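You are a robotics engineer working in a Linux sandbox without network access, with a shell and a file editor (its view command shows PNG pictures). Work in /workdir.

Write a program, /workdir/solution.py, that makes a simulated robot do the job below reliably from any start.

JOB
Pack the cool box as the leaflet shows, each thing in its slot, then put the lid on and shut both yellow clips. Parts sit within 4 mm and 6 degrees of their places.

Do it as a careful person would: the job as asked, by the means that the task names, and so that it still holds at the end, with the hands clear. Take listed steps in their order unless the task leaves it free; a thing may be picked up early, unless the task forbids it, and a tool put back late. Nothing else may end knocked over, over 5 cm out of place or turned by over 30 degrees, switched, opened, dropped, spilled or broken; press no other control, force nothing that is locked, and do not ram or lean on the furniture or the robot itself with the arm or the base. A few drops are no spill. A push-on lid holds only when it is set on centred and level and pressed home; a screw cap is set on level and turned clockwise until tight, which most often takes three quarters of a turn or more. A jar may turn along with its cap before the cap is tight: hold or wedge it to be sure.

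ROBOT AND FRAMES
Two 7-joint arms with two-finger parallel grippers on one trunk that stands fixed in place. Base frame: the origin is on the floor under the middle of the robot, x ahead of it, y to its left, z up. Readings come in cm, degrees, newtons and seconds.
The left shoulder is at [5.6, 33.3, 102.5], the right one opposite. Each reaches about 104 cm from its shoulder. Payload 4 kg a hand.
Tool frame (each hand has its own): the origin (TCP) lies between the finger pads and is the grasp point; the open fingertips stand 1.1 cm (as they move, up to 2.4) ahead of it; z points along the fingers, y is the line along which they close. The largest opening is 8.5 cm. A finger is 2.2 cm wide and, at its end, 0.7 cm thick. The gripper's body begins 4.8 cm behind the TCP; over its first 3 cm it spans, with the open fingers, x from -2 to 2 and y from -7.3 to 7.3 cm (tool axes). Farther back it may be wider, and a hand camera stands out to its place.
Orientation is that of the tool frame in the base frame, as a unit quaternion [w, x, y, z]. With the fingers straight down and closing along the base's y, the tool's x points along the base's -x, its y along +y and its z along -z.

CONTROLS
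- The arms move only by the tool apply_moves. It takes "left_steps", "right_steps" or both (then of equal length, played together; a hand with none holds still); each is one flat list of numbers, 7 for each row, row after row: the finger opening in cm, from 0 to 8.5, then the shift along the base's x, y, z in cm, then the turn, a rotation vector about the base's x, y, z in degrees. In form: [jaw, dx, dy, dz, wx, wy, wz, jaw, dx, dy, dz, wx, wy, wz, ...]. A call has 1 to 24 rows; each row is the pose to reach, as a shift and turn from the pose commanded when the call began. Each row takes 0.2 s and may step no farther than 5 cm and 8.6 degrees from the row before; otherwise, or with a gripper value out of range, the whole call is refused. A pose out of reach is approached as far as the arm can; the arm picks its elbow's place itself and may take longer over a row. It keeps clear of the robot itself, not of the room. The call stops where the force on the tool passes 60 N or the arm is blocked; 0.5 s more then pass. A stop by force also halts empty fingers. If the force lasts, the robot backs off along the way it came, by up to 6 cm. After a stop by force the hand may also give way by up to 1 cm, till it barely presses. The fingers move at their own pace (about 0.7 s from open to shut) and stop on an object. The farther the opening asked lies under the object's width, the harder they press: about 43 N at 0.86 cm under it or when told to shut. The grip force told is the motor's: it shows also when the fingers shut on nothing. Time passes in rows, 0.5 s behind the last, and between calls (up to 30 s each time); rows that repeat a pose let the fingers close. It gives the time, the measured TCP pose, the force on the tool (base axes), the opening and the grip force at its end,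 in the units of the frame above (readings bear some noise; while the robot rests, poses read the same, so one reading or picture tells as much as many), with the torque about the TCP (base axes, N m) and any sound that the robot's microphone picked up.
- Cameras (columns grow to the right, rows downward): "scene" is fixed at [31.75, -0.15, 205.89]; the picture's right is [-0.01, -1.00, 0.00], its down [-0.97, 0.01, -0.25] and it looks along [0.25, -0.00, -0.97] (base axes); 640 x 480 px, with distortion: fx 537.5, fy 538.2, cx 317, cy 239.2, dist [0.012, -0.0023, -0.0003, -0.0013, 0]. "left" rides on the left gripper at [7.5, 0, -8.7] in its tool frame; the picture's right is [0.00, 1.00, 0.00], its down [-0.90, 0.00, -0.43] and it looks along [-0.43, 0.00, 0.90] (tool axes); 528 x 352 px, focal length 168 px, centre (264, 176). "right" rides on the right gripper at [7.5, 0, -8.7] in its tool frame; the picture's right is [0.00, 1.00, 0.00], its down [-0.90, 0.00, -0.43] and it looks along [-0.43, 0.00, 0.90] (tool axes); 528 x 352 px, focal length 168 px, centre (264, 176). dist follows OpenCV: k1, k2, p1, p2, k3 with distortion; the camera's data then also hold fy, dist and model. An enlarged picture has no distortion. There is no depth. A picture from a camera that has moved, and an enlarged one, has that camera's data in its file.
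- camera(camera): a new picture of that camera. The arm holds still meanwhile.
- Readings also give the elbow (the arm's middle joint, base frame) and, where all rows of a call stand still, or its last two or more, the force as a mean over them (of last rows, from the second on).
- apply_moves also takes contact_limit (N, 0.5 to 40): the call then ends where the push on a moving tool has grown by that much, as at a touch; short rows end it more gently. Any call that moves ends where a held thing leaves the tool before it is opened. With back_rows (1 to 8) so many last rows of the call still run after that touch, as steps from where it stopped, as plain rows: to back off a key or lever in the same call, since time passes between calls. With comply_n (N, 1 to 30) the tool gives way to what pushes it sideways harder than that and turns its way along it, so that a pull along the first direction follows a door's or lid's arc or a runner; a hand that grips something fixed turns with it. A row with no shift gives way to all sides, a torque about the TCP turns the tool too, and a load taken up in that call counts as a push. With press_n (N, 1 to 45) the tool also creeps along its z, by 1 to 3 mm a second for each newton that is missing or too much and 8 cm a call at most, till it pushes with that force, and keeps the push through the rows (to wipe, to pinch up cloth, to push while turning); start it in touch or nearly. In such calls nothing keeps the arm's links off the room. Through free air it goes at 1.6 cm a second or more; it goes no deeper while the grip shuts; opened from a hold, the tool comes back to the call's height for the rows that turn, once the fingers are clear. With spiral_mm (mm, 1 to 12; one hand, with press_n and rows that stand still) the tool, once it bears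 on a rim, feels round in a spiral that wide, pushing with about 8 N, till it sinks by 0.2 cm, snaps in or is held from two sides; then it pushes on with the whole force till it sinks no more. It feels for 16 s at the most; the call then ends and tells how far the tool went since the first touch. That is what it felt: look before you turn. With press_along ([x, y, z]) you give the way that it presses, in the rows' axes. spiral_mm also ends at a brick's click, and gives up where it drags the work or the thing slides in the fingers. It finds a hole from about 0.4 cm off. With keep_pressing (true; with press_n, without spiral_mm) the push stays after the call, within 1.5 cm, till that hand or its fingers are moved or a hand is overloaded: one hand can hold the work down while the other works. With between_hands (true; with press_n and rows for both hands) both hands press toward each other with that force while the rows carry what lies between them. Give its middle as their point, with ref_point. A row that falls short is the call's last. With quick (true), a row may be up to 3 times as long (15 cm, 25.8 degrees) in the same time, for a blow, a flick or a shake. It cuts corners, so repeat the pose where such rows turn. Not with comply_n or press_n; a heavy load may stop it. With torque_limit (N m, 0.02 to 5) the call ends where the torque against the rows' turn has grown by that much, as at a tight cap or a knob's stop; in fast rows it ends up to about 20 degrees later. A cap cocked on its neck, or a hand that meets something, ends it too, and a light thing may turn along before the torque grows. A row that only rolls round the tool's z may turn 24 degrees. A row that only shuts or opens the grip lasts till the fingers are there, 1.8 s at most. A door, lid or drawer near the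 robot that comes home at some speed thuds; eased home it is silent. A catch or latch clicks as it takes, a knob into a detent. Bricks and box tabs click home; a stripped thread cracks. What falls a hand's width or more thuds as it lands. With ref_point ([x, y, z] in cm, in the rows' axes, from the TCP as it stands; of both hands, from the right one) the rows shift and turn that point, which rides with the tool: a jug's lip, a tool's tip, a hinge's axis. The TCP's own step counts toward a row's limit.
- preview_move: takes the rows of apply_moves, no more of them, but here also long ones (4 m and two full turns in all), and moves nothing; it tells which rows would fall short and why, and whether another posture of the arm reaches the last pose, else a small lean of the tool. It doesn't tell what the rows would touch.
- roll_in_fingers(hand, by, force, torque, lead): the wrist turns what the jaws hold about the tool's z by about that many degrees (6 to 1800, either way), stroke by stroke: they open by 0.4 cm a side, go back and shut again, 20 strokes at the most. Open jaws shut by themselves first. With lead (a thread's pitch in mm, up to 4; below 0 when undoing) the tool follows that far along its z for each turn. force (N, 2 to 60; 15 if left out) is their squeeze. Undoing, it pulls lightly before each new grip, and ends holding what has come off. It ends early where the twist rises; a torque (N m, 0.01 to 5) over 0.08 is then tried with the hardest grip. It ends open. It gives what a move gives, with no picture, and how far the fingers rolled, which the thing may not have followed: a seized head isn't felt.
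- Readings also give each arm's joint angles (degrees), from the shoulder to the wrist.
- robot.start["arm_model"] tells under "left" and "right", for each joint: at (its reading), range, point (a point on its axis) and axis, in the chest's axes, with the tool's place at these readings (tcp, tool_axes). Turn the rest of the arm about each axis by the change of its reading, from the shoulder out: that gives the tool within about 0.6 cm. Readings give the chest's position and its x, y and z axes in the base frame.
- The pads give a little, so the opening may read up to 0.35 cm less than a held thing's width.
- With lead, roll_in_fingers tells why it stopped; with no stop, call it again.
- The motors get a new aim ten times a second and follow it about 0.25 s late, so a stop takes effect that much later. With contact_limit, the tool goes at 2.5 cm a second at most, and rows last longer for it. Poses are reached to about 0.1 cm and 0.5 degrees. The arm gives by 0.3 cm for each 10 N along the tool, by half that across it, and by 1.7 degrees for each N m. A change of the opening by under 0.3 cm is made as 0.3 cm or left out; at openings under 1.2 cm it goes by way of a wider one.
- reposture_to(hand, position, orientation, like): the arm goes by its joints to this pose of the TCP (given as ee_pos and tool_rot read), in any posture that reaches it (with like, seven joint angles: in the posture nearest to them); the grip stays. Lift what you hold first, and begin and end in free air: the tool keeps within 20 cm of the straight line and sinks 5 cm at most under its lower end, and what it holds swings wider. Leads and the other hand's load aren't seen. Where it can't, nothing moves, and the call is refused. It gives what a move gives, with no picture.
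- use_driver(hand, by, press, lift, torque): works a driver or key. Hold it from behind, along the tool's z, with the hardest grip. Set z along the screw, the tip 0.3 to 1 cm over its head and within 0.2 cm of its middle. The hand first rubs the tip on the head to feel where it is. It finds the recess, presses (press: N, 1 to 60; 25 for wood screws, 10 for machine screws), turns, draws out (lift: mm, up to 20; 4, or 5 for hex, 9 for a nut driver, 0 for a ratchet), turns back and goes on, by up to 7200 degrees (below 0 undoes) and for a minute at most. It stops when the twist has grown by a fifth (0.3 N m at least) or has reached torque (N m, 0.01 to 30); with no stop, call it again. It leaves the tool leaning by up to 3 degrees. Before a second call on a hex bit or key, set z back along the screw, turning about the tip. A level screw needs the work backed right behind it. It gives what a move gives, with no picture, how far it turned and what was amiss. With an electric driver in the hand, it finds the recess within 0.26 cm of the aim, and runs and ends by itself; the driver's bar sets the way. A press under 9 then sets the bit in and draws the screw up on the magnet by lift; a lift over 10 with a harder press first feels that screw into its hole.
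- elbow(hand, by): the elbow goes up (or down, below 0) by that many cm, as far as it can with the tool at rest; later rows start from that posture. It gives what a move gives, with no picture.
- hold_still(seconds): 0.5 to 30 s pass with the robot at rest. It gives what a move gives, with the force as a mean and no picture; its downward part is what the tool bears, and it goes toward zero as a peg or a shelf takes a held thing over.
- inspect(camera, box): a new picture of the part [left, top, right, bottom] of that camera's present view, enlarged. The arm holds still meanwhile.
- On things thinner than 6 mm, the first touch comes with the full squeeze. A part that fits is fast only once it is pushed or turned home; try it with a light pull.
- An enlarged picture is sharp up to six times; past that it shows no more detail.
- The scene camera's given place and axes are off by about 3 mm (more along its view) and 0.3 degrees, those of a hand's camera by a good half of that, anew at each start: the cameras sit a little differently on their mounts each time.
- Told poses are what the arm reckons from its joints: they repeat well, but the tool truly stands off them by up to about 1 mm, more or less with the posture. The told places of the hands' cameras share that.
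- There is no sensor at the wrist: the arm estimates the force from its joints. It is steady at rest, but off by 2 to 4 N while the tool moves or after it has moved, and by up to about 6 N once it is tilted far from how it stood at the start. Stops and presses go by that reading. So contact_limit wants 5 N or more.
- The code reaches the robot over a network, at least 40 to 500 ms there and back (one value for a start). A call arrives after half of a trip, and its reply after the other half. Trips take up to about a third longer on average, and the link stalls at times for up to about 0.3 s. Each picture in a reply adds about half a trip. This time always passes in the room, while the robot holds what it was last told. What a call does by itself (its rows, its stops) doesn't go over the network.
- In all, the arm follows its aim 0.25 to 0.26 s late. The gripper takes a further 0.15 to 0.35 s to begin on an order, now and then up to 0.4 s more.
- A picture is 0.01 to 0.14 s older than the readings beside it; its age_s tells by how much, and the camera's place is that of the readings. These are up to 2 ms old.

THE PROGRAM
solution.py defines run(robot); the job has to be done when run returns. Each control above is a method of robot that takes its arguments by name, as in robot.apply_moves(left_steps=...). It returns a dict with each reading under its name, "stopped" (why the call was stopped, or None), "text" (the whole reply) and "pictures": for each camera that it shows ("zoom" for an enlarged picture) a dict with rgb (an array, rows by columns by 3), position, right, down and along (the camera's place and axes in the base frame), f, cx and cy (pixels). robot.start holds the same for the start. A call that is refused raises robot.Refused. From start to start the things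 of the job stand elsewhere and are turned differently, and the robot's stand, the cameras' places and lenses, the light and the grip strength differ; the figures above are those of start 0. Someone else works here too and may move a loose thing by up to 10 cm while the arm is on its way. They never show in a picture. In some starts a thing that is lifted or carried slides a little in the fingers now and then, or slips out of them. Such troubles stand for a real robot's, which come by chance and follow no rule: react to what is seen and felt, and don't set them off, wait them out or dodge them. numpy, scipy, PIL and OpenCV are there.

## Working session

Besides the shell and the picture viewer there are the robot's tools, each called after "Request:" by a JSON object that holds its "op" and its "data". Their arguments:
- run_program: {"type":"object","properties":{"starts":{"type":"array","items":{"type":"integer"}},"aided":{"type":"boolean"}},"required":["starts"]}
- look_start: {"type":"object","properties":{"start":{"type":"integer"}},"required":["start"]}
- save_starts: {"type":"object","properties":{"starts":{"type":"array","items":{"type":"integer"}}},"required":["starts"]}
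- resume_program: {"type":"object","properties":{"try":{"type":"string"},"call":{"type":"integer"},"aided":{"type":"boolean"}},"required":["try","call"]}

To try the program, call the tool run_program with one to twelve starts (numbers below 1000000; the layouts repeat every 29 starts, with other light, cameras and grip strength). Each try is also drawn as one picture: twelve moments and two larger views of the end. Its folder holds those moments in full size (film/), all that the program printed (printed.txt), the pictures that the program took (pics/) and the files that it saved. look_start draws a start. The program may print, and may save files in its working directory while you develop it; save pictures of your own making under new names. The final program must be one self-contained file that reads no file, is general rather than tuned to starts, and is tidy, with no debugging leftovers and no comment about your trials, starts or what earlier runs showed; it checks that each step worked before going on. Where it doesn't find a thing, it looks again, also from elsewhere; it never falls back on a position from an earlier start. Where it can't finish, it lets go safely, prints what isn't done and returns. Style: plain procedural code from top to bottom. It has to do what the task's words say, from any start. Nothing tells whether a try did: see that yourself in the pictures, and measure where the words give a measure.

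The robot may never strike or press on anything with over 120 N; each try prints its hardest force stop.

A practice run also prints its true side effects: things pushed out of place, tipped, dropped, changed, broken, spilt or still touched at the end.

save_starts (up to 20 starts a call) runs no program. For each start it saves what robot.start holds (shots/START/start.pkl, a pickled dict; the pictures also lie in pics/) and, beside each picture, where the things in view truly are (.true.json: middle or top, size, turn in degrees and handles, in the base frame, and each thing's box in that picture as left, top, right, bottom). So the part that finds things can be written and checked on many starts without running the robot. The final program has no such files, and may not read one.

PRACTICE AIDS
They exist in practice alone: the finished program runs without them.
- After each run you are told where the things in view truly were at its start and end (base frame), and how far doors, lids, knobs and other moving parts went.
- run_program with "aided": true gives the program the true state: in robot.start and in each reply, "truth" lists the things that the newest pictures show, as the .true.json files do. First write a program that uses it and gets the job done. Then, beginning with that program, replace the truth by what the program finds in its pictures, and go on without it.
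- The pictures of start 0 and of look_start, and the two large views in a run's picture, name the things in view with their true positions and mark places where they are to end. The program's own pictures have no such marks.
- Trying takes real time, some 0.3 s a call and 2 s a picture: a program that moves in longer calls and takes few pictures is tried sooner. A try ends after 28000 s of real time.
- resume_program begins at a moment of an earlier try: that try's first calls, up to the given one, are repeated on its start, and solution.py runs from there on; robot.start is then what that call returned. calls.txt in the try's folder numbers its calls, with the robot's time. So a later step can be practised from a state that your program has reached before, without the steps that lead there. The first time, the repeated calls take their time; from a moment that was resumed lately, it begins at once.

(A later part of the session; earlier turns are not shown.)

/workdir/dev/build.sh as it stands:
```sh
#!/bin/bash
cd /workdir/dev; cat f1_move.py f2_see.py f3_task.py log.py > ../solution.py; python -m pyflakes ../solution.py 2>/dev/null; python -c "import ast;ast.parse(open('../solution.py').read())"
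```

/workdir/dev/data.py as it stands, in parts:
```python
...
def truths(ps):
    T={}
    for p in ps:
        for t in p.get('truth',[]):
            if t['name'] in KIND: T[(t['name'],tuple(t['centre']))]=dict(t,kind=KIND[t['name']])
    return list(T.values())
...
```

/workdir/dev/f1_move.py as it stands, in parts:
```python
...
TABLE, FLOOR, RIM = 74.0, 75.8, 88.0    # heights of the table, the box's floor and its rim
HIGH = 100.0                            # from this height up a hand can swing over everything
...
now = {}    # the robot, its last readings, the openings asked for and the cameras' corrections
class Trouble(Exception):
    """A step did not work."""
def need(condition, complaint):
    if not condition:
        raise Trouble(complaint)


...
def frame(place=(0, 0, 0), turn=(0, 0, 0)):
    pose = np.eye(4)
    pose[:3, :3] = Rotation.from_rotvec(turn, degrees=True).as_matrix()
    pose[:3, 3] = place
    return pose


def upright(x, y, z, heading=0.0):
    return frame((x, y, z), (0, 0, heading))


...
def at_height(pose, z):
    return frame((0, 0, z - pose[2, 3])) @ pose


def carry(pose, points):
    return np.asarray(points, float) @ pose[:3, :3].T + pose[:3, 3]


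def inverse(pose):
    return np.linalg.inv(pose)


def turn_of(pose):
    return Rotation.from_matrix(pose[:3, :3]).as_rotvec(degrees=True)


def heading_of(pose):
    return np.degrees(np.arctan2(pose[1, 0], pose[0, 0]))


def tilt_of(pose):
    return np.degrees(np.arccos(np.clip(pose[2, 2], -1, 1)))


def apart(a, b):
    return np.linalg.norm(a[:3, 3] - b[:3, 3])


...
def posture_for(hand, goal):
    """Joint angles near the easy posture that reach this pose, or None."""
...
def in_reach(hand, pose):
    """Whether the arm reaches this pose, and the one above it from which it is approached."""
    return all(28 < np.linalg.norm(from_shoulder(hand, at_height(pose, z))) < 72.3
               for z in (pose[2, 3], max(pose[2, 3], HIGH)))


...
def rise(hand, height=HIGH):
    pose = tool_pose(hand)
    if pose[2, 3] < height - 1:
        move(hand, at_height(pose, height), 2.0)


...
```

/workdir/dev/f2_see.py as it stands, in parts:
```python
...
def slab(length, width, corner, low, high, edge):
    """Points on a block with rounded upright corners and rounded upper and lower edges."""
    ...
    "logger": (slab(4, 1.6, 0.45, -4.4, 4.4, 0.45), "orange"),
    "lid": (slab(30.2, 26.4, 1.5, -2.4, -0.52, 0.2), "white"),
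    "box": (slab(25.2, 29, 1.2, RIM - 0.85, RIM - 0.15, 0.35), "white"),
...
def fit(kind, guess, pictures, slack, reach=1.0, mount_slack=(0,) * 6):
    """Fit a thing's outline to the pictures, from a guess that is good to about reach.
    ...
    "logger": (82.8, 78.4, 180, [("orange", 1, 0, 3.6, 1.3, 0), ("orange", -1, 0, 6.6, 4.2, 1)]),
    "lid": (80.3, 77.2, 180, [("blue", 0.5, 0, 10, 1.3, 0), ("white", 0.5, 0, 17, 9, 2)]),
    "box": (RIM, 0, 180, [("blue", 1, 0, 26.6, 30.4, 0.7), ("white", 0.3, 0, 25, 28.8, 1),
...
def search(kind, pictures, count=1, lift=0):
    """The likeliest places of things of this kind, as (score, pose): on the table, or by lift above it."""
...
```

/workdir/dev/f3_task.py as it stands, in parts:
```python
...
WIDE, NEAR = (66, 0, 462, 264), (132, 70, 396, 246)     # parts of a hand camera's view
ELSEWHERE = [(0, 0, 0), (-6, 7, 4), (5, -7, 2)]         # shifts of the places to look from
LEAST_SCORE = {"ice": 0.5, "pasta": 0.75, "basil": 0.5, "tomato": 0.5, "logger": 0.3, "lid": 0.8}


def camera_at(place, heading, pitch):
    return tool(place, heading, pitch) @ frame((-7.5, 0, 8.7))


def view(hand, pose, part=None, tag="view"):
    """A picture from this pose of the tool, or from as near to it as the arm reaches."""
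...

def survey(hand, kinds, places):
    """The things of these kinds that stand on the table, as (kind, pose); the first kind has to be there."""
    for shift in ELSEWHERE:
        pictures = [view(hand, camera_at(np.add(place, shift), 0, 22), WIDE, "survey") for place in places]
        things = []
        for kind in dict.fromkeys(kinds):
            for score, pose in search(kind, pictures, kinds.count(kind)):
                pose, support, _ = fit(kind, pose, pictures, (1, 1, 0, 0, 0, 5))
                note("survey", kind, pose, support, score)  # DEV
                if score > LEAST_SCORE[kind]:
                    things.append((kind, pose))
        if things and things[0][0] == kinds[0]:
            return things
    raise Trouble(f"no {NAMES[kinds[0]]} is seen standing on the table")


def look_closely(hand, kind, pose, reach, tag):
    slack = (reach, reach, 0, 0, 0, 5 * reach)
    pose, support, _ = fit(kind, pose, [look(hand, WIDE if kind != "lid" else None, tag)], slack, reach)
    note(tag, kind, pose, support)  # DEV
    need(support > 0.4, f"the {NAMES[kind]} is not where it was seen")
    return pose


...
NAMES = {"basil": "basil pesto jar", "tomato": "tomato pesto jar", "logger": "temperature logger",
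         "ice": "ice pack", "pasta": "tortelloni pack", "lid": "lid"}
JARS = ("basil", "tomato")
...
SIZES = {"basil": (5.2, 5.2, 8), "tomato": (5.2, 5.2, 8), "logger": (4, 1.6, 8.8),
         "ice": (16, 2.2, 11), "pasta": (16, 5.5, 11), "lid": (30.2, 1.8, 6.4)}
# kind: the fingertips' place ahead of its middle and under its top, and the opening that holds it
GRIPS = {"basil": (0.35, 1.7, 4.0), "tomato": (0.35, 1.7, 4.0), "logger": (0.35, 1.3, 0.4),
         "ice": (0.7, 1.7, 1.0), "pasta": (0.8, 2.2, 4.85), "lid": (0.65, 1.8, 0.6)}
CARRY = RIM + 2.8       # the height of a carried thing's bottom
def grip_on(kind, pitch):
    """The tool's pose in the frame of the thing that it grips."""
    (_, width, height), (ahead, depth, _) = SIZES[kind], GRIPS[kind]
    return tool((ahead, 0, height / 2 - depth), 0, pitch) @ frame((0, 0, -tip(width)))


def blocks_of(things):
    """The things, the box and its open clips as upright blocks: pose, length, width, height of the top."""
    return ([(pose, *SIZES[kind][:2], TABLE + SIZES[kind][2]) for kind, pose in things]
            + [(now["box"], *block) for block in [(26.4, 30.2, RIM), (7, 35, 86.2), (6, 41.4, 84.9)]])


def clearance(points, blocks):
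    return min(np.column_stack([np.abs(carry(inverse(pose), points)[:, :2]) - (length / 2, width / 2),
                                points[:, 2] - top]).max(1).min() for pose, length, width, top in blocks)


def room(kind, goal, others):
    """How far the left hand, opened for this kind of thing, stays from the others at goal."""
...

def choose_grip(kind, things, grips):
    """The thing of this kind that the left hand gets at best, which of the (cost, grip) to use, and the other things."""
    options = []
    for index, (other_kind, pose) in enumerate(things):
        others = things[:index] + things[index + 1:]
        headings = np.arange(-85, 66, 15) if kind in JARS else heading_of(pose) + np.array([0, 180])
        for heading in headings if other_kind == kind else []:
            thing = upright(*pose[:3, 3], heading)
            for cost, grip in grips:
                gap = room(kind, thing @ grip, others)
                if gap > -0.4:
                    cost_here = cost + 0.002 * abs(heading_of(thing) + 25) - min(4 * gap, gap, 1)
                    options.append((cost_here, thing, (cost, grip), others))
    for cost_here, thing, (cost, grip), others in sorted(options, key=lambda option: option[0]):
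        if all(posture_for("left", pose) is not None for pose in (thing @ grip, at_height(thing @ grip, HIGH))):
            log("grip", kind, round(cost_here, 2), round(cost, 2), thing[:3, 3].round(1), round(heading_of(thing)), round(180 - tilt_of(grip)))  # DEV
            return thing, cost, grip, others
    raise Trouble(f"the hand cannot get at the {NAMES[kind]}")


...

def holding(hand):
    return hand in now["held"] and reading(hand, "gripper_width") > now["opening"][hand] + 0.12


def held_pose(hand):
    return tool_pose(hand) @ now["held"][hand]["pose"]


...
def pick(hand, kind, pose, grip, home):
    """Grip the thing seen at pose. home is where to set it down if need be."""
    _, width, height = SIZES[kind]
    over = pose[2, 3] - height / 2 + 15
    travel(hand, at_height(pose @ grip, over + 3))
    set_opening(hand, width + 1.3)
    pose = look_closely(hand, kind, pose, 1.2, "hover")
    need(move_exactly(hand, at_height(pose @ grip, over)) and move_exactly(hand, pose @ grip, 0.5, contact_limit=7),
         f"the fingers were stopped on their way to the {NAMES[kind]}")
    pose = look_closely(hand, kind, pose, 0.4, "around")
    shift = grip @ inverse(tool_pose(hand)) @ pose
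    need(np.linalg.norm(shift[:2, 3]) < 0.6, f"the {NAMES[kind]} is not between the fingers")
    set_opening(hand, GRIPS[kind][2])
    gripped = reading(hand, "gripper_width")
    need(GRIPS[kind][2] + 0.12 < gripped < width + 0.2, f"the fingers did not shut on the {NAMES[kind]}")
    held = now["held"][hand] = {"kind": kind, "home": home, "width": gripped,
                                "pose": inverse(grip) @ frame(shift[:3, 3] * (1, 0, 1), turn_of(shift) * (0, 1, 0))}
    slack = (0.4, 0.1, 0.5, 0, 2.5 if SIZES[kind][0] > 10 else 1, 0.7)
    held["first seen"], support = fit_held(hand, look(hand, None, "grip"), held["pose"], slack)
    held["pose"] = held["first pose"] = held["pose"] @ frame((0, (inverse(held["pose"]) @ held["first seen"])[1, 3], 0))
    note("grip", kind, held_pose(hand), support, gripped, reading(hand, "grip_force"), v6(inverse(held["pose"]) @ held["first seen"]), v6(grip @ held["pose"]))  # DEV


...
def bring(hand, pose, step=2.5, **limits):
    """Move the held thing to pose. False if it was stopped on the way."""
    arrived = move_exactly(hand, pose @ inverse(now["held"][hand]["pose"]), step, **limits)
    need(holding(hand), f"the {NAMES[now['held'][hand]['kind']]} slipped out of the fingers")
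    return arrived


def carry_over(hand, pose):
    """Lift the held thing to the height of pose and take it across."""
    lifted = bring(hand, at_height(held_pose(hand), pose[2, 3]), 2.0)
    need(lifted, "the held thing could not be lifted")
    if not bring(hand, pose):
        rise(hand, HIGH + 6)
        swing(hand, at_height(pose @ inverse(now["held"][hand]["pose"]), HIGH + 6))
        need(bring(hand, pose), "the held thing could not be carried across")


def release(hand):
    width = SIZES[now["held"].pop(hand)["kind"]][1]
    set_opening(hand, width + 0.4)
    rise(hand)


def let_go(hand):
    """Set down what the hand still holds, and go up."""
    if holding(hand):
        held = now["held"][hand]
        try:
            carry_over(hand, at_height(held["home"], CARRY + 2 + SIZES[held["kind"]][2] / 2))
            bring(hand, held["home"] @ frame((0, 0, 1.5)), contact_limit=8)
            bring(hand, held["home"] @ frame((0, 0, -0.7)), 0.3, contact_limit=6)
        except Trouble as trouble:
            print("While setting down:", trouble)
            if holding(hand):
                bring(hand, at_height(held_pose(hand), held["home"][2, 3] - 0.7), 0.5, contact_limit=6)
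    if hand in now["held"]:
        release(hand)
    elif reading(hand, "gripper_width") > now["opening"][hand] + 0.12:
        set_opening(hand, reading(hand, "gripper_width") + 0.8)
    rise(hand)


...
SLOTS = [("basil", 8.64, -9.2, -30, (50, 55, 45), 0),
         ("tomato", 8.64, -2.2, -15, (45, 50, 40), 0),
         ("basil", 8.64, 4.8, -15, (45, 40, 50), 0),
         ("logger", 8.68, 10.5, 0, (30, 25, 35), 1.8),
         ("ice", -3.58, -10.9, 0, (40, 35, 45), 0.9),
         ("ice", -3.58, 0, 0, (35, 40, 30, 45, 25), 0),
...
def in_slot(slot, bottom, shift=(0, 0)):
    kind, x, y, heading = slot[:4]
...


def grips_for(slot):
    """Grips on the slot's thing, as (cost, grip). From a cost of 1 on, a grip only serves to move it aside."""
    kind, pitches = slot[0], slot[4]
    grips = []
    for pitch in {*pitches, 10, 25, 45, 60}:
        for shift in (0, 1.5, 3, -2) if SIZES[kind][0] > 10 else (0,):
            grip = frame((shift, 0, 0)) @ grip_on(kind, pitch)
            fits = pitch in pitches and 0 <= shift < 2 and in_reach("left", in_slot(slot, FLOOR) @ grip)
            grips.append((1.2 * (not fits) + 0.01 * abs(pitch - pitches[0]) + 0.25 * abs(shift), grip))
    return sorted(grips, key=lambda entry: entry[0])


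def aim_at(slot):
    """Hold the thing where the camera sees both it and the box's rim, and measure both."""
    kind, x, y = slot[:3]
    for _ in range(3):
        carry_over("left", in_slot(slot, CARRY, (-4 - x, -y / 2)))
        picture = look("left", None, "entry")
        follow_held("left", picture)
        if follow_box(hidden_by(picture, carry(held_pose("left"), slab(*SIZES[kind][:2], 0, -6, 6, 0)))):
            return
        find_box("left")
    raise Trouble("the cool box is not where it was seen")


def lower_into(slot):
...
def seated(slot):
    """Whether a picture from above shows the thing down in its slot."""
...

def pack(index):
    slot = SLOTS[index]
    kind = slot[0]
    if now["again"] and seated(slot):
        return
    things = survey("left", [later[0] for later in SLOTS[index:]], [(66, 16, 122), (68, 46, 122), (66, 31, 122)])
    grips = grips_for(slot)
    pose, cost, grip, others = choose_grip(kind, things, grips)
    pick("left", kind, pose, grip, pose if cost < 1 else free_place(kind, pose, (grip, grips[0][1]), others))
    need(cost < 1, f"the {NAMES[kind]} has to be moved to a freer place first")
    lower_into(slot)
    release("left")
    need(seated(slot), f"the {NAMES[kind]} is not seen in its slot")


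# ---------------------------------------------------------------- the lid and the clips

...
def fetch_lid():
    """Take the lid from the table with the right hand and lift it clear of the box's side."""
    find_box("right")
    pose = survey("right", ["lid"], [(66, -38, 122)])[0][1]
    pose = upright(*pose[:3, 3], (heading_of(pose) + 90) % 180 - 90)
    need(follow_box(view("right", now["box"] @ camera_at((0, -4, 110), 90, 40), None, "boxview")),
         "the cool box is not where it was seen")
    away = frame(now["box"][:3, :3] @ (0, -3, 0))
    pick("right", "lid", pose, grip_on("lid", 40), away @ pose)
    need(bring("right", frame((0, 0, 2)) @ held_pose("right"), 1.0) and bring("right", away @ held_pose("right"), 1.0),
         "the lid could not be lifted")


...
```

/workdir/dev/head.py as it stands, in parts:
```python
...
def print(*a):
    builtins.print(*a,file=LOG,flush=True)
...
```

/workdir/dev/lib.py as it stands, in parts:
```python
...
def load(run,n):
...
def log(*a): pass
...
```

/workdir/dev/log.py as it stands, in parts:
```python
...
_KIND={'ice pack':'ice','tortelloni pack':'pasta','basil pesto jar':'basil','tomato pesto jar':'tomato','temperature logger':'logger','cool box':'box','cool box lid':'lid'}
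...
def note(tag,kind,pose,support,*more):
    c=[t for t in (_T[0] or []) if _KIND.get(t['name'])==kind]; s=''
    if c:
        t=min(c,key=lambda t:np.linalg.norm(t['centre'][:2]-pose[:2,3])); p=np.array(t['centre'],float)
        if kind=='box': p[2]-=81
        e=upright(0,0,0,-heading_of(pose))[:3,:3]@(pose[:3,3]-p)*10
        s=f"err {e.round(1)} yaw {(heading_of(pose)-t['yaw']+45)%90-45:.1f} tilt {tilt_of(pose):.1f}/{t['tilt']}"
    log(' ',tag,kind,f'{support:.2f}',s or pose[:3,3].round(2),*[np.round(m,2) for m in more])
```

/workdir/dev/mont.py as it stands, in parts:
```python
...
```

View /workdir/dev/m1.png

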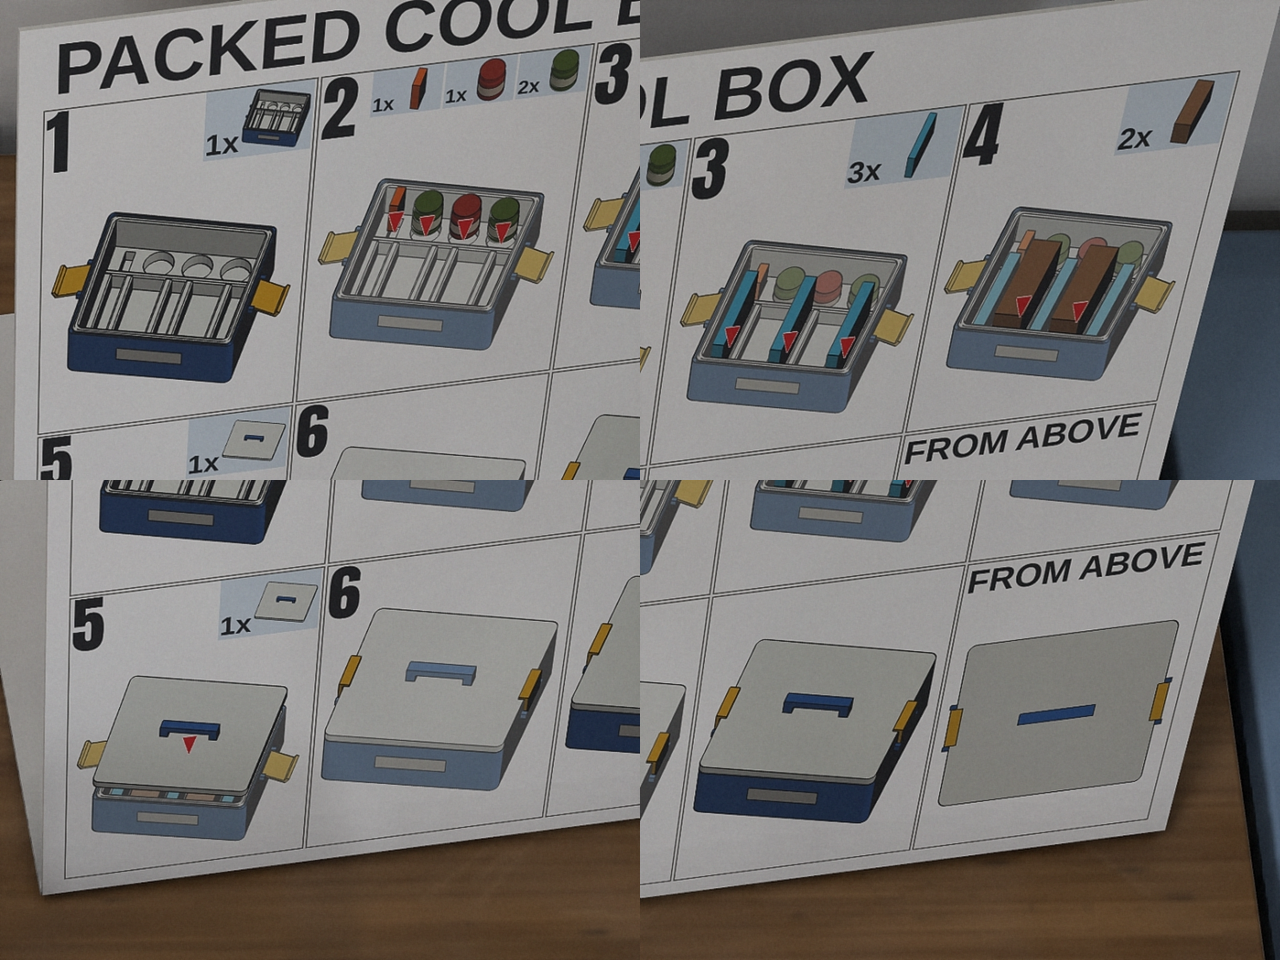

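```bash
cd /workdir/dev; cp f3_task.py f3_task_024.py; cp f2_see.py f2_see_024.py; python3 - <<'E'
s=open('f2_see.py').read()
s=s.replace('''    "lid": (slab(30.2''','''    "flat logger": (slab(8.8, 4, 0.45, -0.8, 0.8, 0.45), "orange"),
    "edgewise logger": (slab(8.8, 1.6, 0.45, -2, 2, 0.45), "orange"),
    "lid": (slab(30.2''')
s=s.replace('''    "lid": (80.3''','''    "flat logger": (75.4, 74.8, 180, [("orange", 1, 0, 8.4, 3.6, 0), ("orange", -1, 0, 11.4, 6.6, 1)]),
    "edgewise logger": (77.6, 76, 180, [("orange", 1, 0, 8.4, 1.3, 0), ("orange", -1, 0, 11.4, 4.6, 1)]),
    "lid": (80.3''')
open('f2_see.py','w').write(s)

s=open('f3_task.py').read()
s=s.replace('''LEAST_SCORE = {"ice": 0.5, "pasta": 0.75, "basil": 0.5, "tomato": 0.5, "logger": 0.3, "lid": 0.8}
''','''LEAST_SCORE = {"ice": 0.5, "pasta": 0.75, "basil": 0.5, "tomato": 0.5, "logger": 0.3, "lid": 0.8}
LYING = ("flat logger", "edgewise logger")              # a fallen logger; its own x points to its foot
''')
a=s.index('def survey('); b=s.index('def look_closely(')
s=s[:a]+'''def recognise(kind, pictures, count):
    """Up to count things of this kind on the table, as (kind, pose). The logger may have fallen over."""
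    finds = []
    for posture in (kind, *LYING) if kind == "logger" else (kind,):
        for score, pose in search(posture, pictures, count):
            pose, support, _ = fit(posture, pose, pictures, (1, 1, 0, 0, 0, 5))
            note("survey", posture, pose, support, score)  # DEV
            if score > LEAST_SCORE[kind]:
                finds.append((score + support, posture, pose))
    finds = [find[1:] for find in sorted(finds, key=lambda find: -find[0])[:count]]
    if kind == "logger" and finds:
        posture, pose = finds[0]
        if posture == kind:
            now["logger stood"] = pose
        elif (inverse(pose) @ now.get("logger stood", pose))[0, 3] < 0:
            return [(posture, pose @ frame(turn=(0, 0, 180)))]
    return finds


def survey(hand, kinds, places):
    """The things of the first of these kinds, of which there has to be one, and those of the others."""
    for shift in ELSEWHERE:
        pictures = [view(hand, camera_at(np.add(place, shift), 0, 22), WIDE, "survey") for place in places]
        wanted, *others = [recognise(kind, pictures, kinds.count(kind)) for kind in dict.fromkeys(kinds)]
        if wanted:
            return wanted, sum(others, [])
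    raise Trouble(f"no {NAMES[kinds[0]]} is seen on the table")


'''+s[b:]
s=s.replace('''"pasta": "tortelloni pack", "lid": "lid"}''','''"pasta": "tortelloni pack", "lid": "lid",
         "flat logger": "fallen logger", "edgewise logger": "fallen logger"}''')
s=s.replace('''"lid": (30.2, 1.8, 6.4)}''','''"lid": (30.2, 1.8, 6.4),
         "flat logger": (8.8, 4, 1.6), "edgewise logger": (8.8, 1.6, 4)}''')
s=s.replace('''"lid": (0.65, 1.8, 0.6)}''','''"lid": (0.65, 1.8, 0.6),
         "flat logger": (-1.8, 0.6, 2.8), "edgewise logger": (-1.8, 2.2, 0.4)}''')
a=s.index('def choose_grip('); b=s.index('def holding(')
s=s[:a]+'''def reachable(pose):
    return all(posture_for("left", at_height(pose, z)) is not None for z in (pose[2, 3], HIGH))


def choose_grip(wanted, others, slot):
    """The wanted thing that the left hand gets at best: kind, pose, the grip's cost, the grip and the other things."""
    options = []
    for index, (kind, pose) in enumerate(wanted):
        rest, grips = wanted[:index] + wanted[index + 1:] + others, grips_for(kind, slot)
        turns = [0] if kind in LYING else [0, 180]
        for heading in range(-85, 66, 15) if kind in JARS else heading_of(pose) + turns:
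            thing = upright(*pose[:3, 3], heading)
            for cost, grip in grips:
                gap = room(kind, thing @ grip, rest)
                if gap > -0.4:
                    cost_here = cost + 0.002 * abs(heading_of(thing) + 25) - min(4 * gap, gap, 1)
                    options.append((cost_here, kind, thing, cost, grip, rest))
    for _, kind, thing, cost, grip, rest in sorted(options, key=lambda option: option[0]):
        if reachable(thing @ grip):
            log("grip", kind, round(_, 2), round(cost, 2), thing[:3, 3].round(1), round(heading_of(thing)), round(180 - tilt_of(grip)), grip[:2, 3].round(1))  # DEV
            return kind, thing, cost, grip, rest
    return None


def body_of(kind, pose):
    """Points all through a thing."""
    return carry(pose, np.mgrid[-0.5:0.5:13j, -0.5:0.5:5j, -0.5:0.5:3j].reshape(3, -1).T * SIZES[kind])


def free_place(kind, origin, grips, others, shunned):
    """A place near origin and far from the shunned things where the thing can stand, with room for these grips."""
    lying = kind in LYING
    standing = frame((0, 0, TABLE + SIZES[kind][0 if lying else 2] / 2), (0, 90 * lying, 0))
    options = []
    for place in [upright(x, y, 0, heading) @ standing
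                  for x in range(53, 92, 2) for y in range(16, 52, 2) for heading in (0, -90, 180 if lying else 90)]:
        body = body_of(kind, place)
        if body[:, 0].min() > 51.5 and body[:, 1].max() < 52 and clearance(body, blocks_of(others)) > 2:
            gaps = [room(kind, place @ grip, others) for grip in grips]
            distance = min([12] + [np.linalg.norm(body - pose[:3, 3], axis=1).min() for _, pose in shunned])
            if gaps[0] > 0:
                options.append((0.01 * apart(place, origin) - min(1, *gaps) - 0.2 * distance, place))
    places = (place for _, place in sorted(options, key=lambda option: option[0]) if reachable(place @ grips[0]))
    return next(places, origin)


'''+s[b:]
s=s.replace('''    held = now["held"][hand] = {"kind": kind, "home": home, "width": gripped,
                                "pose": inverse(grip) @ frame(shift[:3, 3] * (1, 0, 1), turn_of(shift) * (0, 1, 0))}
''','''    centred = frame((shift[0, 3], grip[1, 3], shift[2, 3]), turn_of(shift) * (0, 1, 0))
    held = now["held"][hand] = {"kind": kind, "home": home, "width": gripped, "pose": inverse(grip) @ centred}
''')
s=s.replace('''    if not bring(hand, pose):
        rise(hand, HIGH + 6)''','''    if tilt_of(inverse(held_pose(hand)) @ pose) > 45 or not bring(hand, pose):
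        rise(hand, HIGH + 6)''')
s=s.replace('''            bring(hand, held["home"] @ frame((0, 0, 1.5)), contact_limit=8)
            bring(hand, held["home"] @ frame((0, 0, -0.7)), 0.3, contact_limit=6)''','''            bring(hand, frame((0, 0, 1.5)) @ held["home"], contact_limit=8)
            bring(hand, frame((0, 0, -0.7)) @ held["home"], 0.3, contact_limit=6)''')
a=s.index('def grips_for('); b=s.index('def aim_at(')
s=s[:a]+'''def grips_for(kind, slot):
    """Grips on a thing, as (cost, grip). From a cost of 1 on, a grip does not serve to put it in the slot."""
    if kind in LYING:
        return [(1.2 + 0.01 * (45 - pitch), grip_on(kind, pitch) @ frame(turn=(0, 0, roll)))
                for pitch, roll in ((45, 0), (35, 0), (25, 0), (20, 180))]
    pitches, grips = slot[4], []
    for pitch in {*pitches, 10, 25, 45, 60}:
        for ahead in (0, 1.5, 3, -2) if SIZES[kind][0] > 10 else (0,):
            for aside in (0,) if kind in JARS else (0, 0.45, -0.45):
                grip = frame((ahead, aside, 0)) @ grip_on(kind, pitch)
                fits = (kind == slot[0] and pitch in pitches and 0 <= ahead < 2
                        and in_reach("left", in_slot(slot, FLOOR) @ grip))
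                cost = 0.01 * abs(pitch - pitches[0]) + 0.25 * abs(ahead) + 1.1 * abs(aside)
                grips.append((min(cost, 0.99) if fits else cost + 1.2, grip))
    return sorted(grips, key=lambda entry: entry[0])


'''+s[b:]
a=s.index('def pack('); b=s.index('# ---------------------------------------------------------------- the lid and')
s=s[:a]+'''def take_for(index):
    """Grip a thing for this slot. Where need be, first stand it up, or move it or a neighbour to a freer place."""
    slot, kinds = SLOTS[index], [later[0] for later in SLOTS[index:]]
    for _ in range(6):
        wanted, others = survey("left", kinds, [(66, 16, 122), (68, 46, 122), (66, 31, 122)])
        choice, shunned = choose_grip(wanted, others, slot), []
        others.sort(key=lambda other: np.linalg.norm(body_of(*other) - wanted[0][1][:3, 3], axis=1).min())
        for near in range(min(3, len(others))):
            if choice is None:
                rest = wanted + others[:near] + others[near + 1:]
                choice, shunned = choose_grip([others[near]], rest, slot), wanted[:1]
        need(choice is not None, f"the hand cannot get at the {NAMES[slot[0]]}")
        kind, pose, cost, grip, rest = choice
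        if cost < 1:
            return pick("left", kind, pose, grip, pose)
        pick("left", kind, pose, grip, free_place(kind, pose, (grip, grips_for(kind, slot)[0][1]), rest, shunned))
        let_go("left")
    raise Trouble(f"there is no room to grip the {NAMES[slot[0]]}")


def pack(index):
    slot = SLOTS[index]
    if now["again"] and seated(slot):
        return
    take_for(index)
    lower_into(slot)
    release("left")
    need(seated(slot), f"the {NAMES[slot[0]]} is not seen in its slot")


'''+s[b:]
s=s.replace('''survey("right", ["lid"], [(66, -38, 122)])[0][1]''','''survey("right", ["lid"], [(66, -38, 122)])[0][0][1]''')
open('f3_task.py','w').write(s)
s=open('log.py').read()
s=s.replace("if _KIND.get(t['name'])==kind]","if _KIND.get(t['name'])==kind.split()[-1]]")
open('log.py','w').write(s)
E
cat data.py | head -40; cat > t_rec.py <<'E'
from lib import *
import os,sys
rows=[]
def note(tag,kind,pose,support,score): rows.append((kind,support,score,pose))
import lib; lib.note=note
out=[]
for r in sorted(glob.glob('/workdir/runs/02[124]_start*'))[int(sys.argv[1])::2]:
    F=sorted(glob.glob(r+'/*_survey.pkl'))
    N=[int(os.path.basename(f)[:3]) for f in F]
    trip=[n for n in N if n+1 in N and n+2 in N and n-1 not in N]
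    for n in trip[:4:3]+(trip[5:7] if '116' in r else []):
        P=[load(os.path.basename(r),n+i) for i in range(3)]
        t=[t for t in truths([p['src'] for p in P]) if t['kind']=='logger']
        if not t or t[0]['centre'][2]>79: continue
        rows.clear(); f=recognise('logger',P,1)
        print(os.path.basename(r),n,t[0]['centre'],f[0][0] if f else None,np.round(f[0][1][:2,3]-t[0]['centre'][:2],1) if f else '',[(round(s,2),round(sc,2)) for k,s,sc,_ in rows])
E
(python3 t_rec.py 0 > /tmp/a.txt & python3 t_rec.py 1 > /tmp/b.txt; wait); cat /tmp/a.txt /tmp/b.txt | sed 's/np.float64//g'
```

```text
import sys,glob,pickle,json; sys.path.insert(0,'/workdir/dev')
import numpy as np
KIND={'ice pack':'ice','tortelloni pack':'pasta','basil pesto jar':'basil','tomato pesto jar':'tomato','temperature logger':'logger','cool box':'box','cool box lid':'lid'}
def pics(run,tag,hand=None):
    o=[]
    for f in sorted(glob.glob(f'/workdir/runs/{run}/*_{tag}.pkl')):
        p=pickle.load(open(f,'rb')); p.setdefault('hand','left'); p['file']=f
        if 'tool' in p:
            p['tools']={}
            for h,(t,R) in p['tool'].items():
                T=np.eye(4); T[:3,:3]=R; T[:3,3]=t; p['tools'][h]=T
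            p['jaws']={'left':p['jaw'],'right':8.5}
        if hand in(None,p['hand']): o.append(p)
    return o
def truths(ps):
    T={}
    for p in ps:
        for t in p.get('truth',[]):
            if t['name'] in KIND: T[(t['name'],tuple(t['centre']))]=dict(t,kind=KIND[t['name']])
    return list(T.values())
SURVEYS=[f'017_start{k}' for k in(29,30,32,35,36,38,39,42)]
OLD=['009_start0']+[f'011_start{k}' for k in(1,2,3,5,6,8)]
021_start58 3 [60.5, 42.1, 78.4] logger [ 0.1 -0.3] [((0.89), (0.93)), ((0.22), (0.4)), ((0.28), (0.64))]
021_start58 30 [60.5, 42.1, 78.4] logger [ 0.1 -0.3] [((0.84), (0.93)), ((0.22), (0.38)), ((0.26), (0.62))]
021_start64 4 [64.7, 45.2, 78.4] logger [ 0.  -0.1] [((0.91), (0.94)), ((0.15), (0.44)), ((0.32), (0.65))]
021_start64 31 [64.7, 45.2, 78.4] logger [ 0.  -0.1] [((0.89), (0.94)), ((0.22), (0.43)), ((0.32), (0.64))]
021_start67 3 [60.2, 44.0, 78.4] logger [-0.1  0.1] [((0.98), (0.89)), ((0.28), (0.44)), ((0.44), (0.63))]
021_start67 29 [60.2, 44.0, 78.4] logger [-0.1  0.1] [((0.97), (0.88)), ((0.29), (0.44)), ((0.45), (0.63))]
021_start69 3 [64.1, 38.0, 78.4] logger [-0.  -0.2] [((0.82), (0.97)), ((0.18), (0.29)), ((0.42), (0.6))]
021_start69 30 [64.1, 38.0, 78.4] logger [-0.  -0.2] [((0.84), (0.97)), ((0.1), (0.3)), ((0.43), (0.62))]
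022_start100 3 [57.3, 35.5, 78.4] logger [0.  0.1] [((0.54), (0.97)), ((0.07), (0.27)), ((0.21), (0.5))]
022_start100 30 [57.3, 35.5, 78.4] logger [0.1 0.1] [((0.63), (0.96)), ((0.21), (0.28)), ((0.22), (0.45))]
022_start61 3 [63.4, 41.7, 78.4] logger [0.  0.2] [((0.84), (0.96)), ((0.11), (0.37)), ((0.42), (0.64))]
022_start61 30 [63.4, 41.7, 78.4] logger [0.  0.1] [((0.75), (0.96)), ((0.12), (0.37)), ((0.4), (0.63))]
022_start71 3 [57.3, 35.5, 78.4] logger [-0.1 -0. ] [((0.67), (0.9)), ((0.11), (0.29)), ((0.27), (0.44))]
022_start71 31 [57.3, 35.5, 78.4] logger [-0.1 -0. ] [((0.83), (0.92)), ((0.16), (0.3)), ((0.24), (0.45))]
022_start88 3 [62.4, 45.8, 78.4] logger [ 0.1 -0.3] [((0.87), (0.91)), ((0.32), (0.42)), ((0.41), (0.69))]
022_start88 29 [62.4, 45.8, 78.4] logger [ 0.1 -0.3] [((0.87), (0.9)), ((0.26), (0.42)), ((0.39), (0.68))]
022_start92 3 [69.3, 37.9, 78.4] logger [0.1 0.2] [((0.86), (0.95)), ((0.1), (0.4)), ((0.43), (0.67))]
022_start92 30 [69.3, 37.9, 78.4] logger [0.  0.2] [((0.86), (0.95)), ((0.14), (0.4)), ((0.44), (0.68))]
022_start96 3 [60.2, 44.0, 78.4] logger [-0.  -0.1] [((0.88), (0.89)), ((0.18), (0.51)), ((0.35), (0.64))]
022_start96 30 [60.2, 44.0, 78.4] logger [-0.  -0.1] [((0.88), (0.89)), ((0.21), (0.5)), ((0.33), (0.64))]
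024_start116 3 [60.5, 42.1, 78.4] logger [0.1 0.2] [((0.89), (0.94)), ((0.26), (0.37)), ((0.45), (0.62))]
024_start116 30 [60.5, 42.1, 78.4] logger [0.1 0.2] [((0.91), (0.94)), ((0.25), (0.38)), ((0.46), (0.63))]
024_start116 48 [61.2, 35.3, 76.0] edgewise logger [0.1 0.4] [((0.36), (0.8)), ((0.19), (0.42)), ((0.76), (0.85))]
024_start116 54 [61.2, 35.3, 76.0] edgewise logger [0.1 0.3] [((0.34), (0.82)), ((0.2), (0.42)), ((0.77), (0.84))]
024_start118 3 [60.5, 43.1, 78.4] logger [ 0.2 -0.3] [((0.79), (0.89)), ((0.19), (0.4)), ((0.26), (0.55))]
024_start118 30 [60.5, 43.1, 78.4] logger [ 0.2 -0.4] [((0.82), (0.88)), ((0.21), (0.41)), ((0.27), (0.54))]
024_start120 3 [60.4, 41.7, 78.4] logger [-0. -0.] [((0.89), (0.81)), ((0.18), (0.45)), ((0.33), (0.6))]
024_start120 30 [60.4, 41.7, 78.4] logger [-0.  0.] [((0.9), (0.82)), ((0.22), (0.46)), ((0.33), (0.6))]
024_start122 3 [64.7, 45.2, 78.4] logger [-0.  -0.2] [((0.93), (0.93)), ((0.18), (0.46)), ((0.26), (0.67))]
024_start122 30 [64.7, 45.2, 78.4] logger [-0.  -0.2] [((0.9), (0.93)), ((0.21), (0.45)), ((0.32), (0.67))]
024_start124 3 [75.3, 38.3, 78.4] logger [-0.   0.1] [((0.95), (0.92)), ((0.22), (0.38)), ((0.22), (0.42))]
024_start124 30 [75.3, 38.3, 78.4] logger [-0.   0.1] [((0.96), (0.91)), ((0.24), (0.38)), ((0.16), (0.43))]
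024_start126 3 [63.7, 42.6, 78.4] logger [-0.  -0.1] [((0.94), (0.94)), ((0.12), (0.42)), ((0.57), (0.7))]
024_start126 30 [63.7, 42.6, 78.4] logger [ 0.  -0.1] [((0.85), (0.94)), ((0.12), (0.41)), ((0.53), (0.69))]
021_start63 5 [69.3, 37.9, 78.4] logger [ 0.2 -0.2] [((0.82), (0.95)), ((0.09), (0.38)), ((0.48), (0.66))]
021_start63 32 [69.3, 37.9, 78.4] logger [ 0.2 -0.2] [((0.89), (0.95)), ((0.1), (0.39)), ((0.41), (0.66))]
021_start65 3 [61.5, 39.3, 78.4] logger [-0.1 -0.3] [((0.82), (0.95)), ((0.22), (0.3)), ((0.29), (0.54))]
021_start65 30 [61.5, 39.3, 78.4] logger [-0.1 -0.3] [((0.81), (0.95)), ((0.21), (0.29)), ((0.32), (0.53))]
021_start68 3 [63.7, 42.6, 78.4] logger [-0.4 -0.2] [((0.82), (0.61)), ((0.26), (0.34)), ((0.45), (0.55))]
021_start68 30 [63.7, 42.6, 78.4] logger [-0.4 -0.1] [((0.79), (0.67)), ((0.24), (0.35)), ((0.45), (0.57))]
021_start70 3 [64.4, 45.0, 78.4] logger [ 0.  -0.1] [((0.75), (0.89)), ((0.13), (0.39)), ((0.42), (0.68))]
021_start70 30 [64.4, 45.0, 78.4] logger [-0.  0.] [((0.94), (0.89)), ((0.15), (0.38)), ((0.43), (0.7))]
022_start101 4 [64.0, 46.3, 78.4] logger [ 0.  -0.3] [((0.84), (0.94)), ((0.31), (0.45)), ((0.38), (0.71))]
022_start101 32 [64.0, 46.3, 78.4] logger [ 0.  -0.2] [((0.78), (0.94)), ((0.12), (0.43)), ((0.34), (0.7))]
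022_start62 3 [60.4, 41.7, 78.4] logger [-0. -0.] [((0.89), (0.89)), ((0.26), (0.48)), ((0.32), (0.62))]
022_start62 28 [60.4, 41.7, 78.4] logger [-0.1 -0. ] [((0.91), (0.9)), ((0.23), (0.49)), ((0.34), (0.62))]
022_start72 3 [64.0, 46.3, 78.4] logger [-0.2  0.2] [((0.91), (0.95)), ((0.29), (0.42)), ((0.38), (0.7))]
022_start72 30 [64.0, 46.3, 78.4] logger [-0.2  0.2] [((0.91), (0.95)), ((0.3), (0.43)), ((0.4), (0.72))]
022_start89 3 [60.5, 43.1, 78.4] logger [-0.3  0.1] [((0.81), (0.82)), ((0.2), (0.39)), ((0.26), (0.51))]
022_start89 30 [60.5, 43.1, 78.4] logger [-0.3  0.1] [((0.8), (0.82)), ((0.21), (0.41)), ((0.25), (0.52))]
022_start95 3 [75.3, 38.3, 78.4] logger [-0.2 -0.1] [((0.95), (0.89)), ((0.17), (0.35)), ((0.19), (0.42))]
022_start95 30 [75.3, 38.3, 78.4] logger [-0.2 -0.1] [((0.9), (0.94)), ((0.18), (0.34)), ((0.2), (0.41))]
022_start97 3 [63.7, 42.6, 78.4] logger [0.  0.1] [((0.95), (0.94)), ((0.26), (0.42)), ((0.51), (0.69))]
022_start97 30 [63.7, 42.6, 78.4] logger [0. 0.] [((0.91), (0.94)), ((0.11), (0.42)), ((0.46), (0.67))]
024_start117 3 [62.4, 45.8, 78.4] logger [0.2 0.3] [((0.83), (0.95)), ((0.29), (0.41)), ((0.42), (0.67))]
024_start117 30 [62.4, 45.8, 78.4] logger [0.2 0.3] [((0.82), (0.94)), ((0.3), (0.44)), ((0.39), (0.67))]
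024_start119 3 [63.4, 41.7, 78.4] logger [ 0.  -0.2] [((0.77), (0.95)), ((0.1), (0.4)), ((0.41), (0.66))]
024_start119 30 [63.4, 41.7, 78.4] logger [ 0.  -0.2] [((0.76), (0.95)), ((0.15), (0.4)), ((0.44), (0.67))]
024_start121 3 [69.3, 37.9, 78.4] logger [-0.2 -0. ] [((0.88), (0.92)), ((0.12), (0.44)), ((0.42), (0.67))]
024_start121 30 [69.3, 37.9, 78.4] logger [-0.2 -0.1] [((0.89), (0.88)), ((0.12), (0.39)), ((0.41), (0.62))]
024_start123 3 [61.5, 39.3, 78.4] logger [-0.1  0.2] [((0.81), (0.95)), ((0.22), (0.31)), ((0.3), (0.55))]
024_start123 30 [61.5, 39.3, 78.4] logger [-0.1  0.2] [((0.75), (0.94)), ((0.19), (0.3)), ((0.28), (0.54))]
024_start125 3 [60.2, 44.0, 78.4] logger [-0.1 -0.2] [((0.99), (0.92)), ((0.3), (0.43)), ((0.45), (0.62))]
024_start125 30 [60.2, 44.0, 78.4] logger [-0.1 -0.2] [((0.96), (0.91)), ((0.31), (0.45)), ((0.43), (0.64))]
024_start127 3 [64.1, 38.0, 78.4] logger [0.1 0.2] [((0.82), (0.97)), ((0.22), (0.31)), ((0.42), (0.64))]
024_start127 30 [64.1, 38.0, 78.4] logger [0.1 0.2] [((0.78), (0.97)), ((0.14), (0.31)), ((0.48), (0.65))]
```

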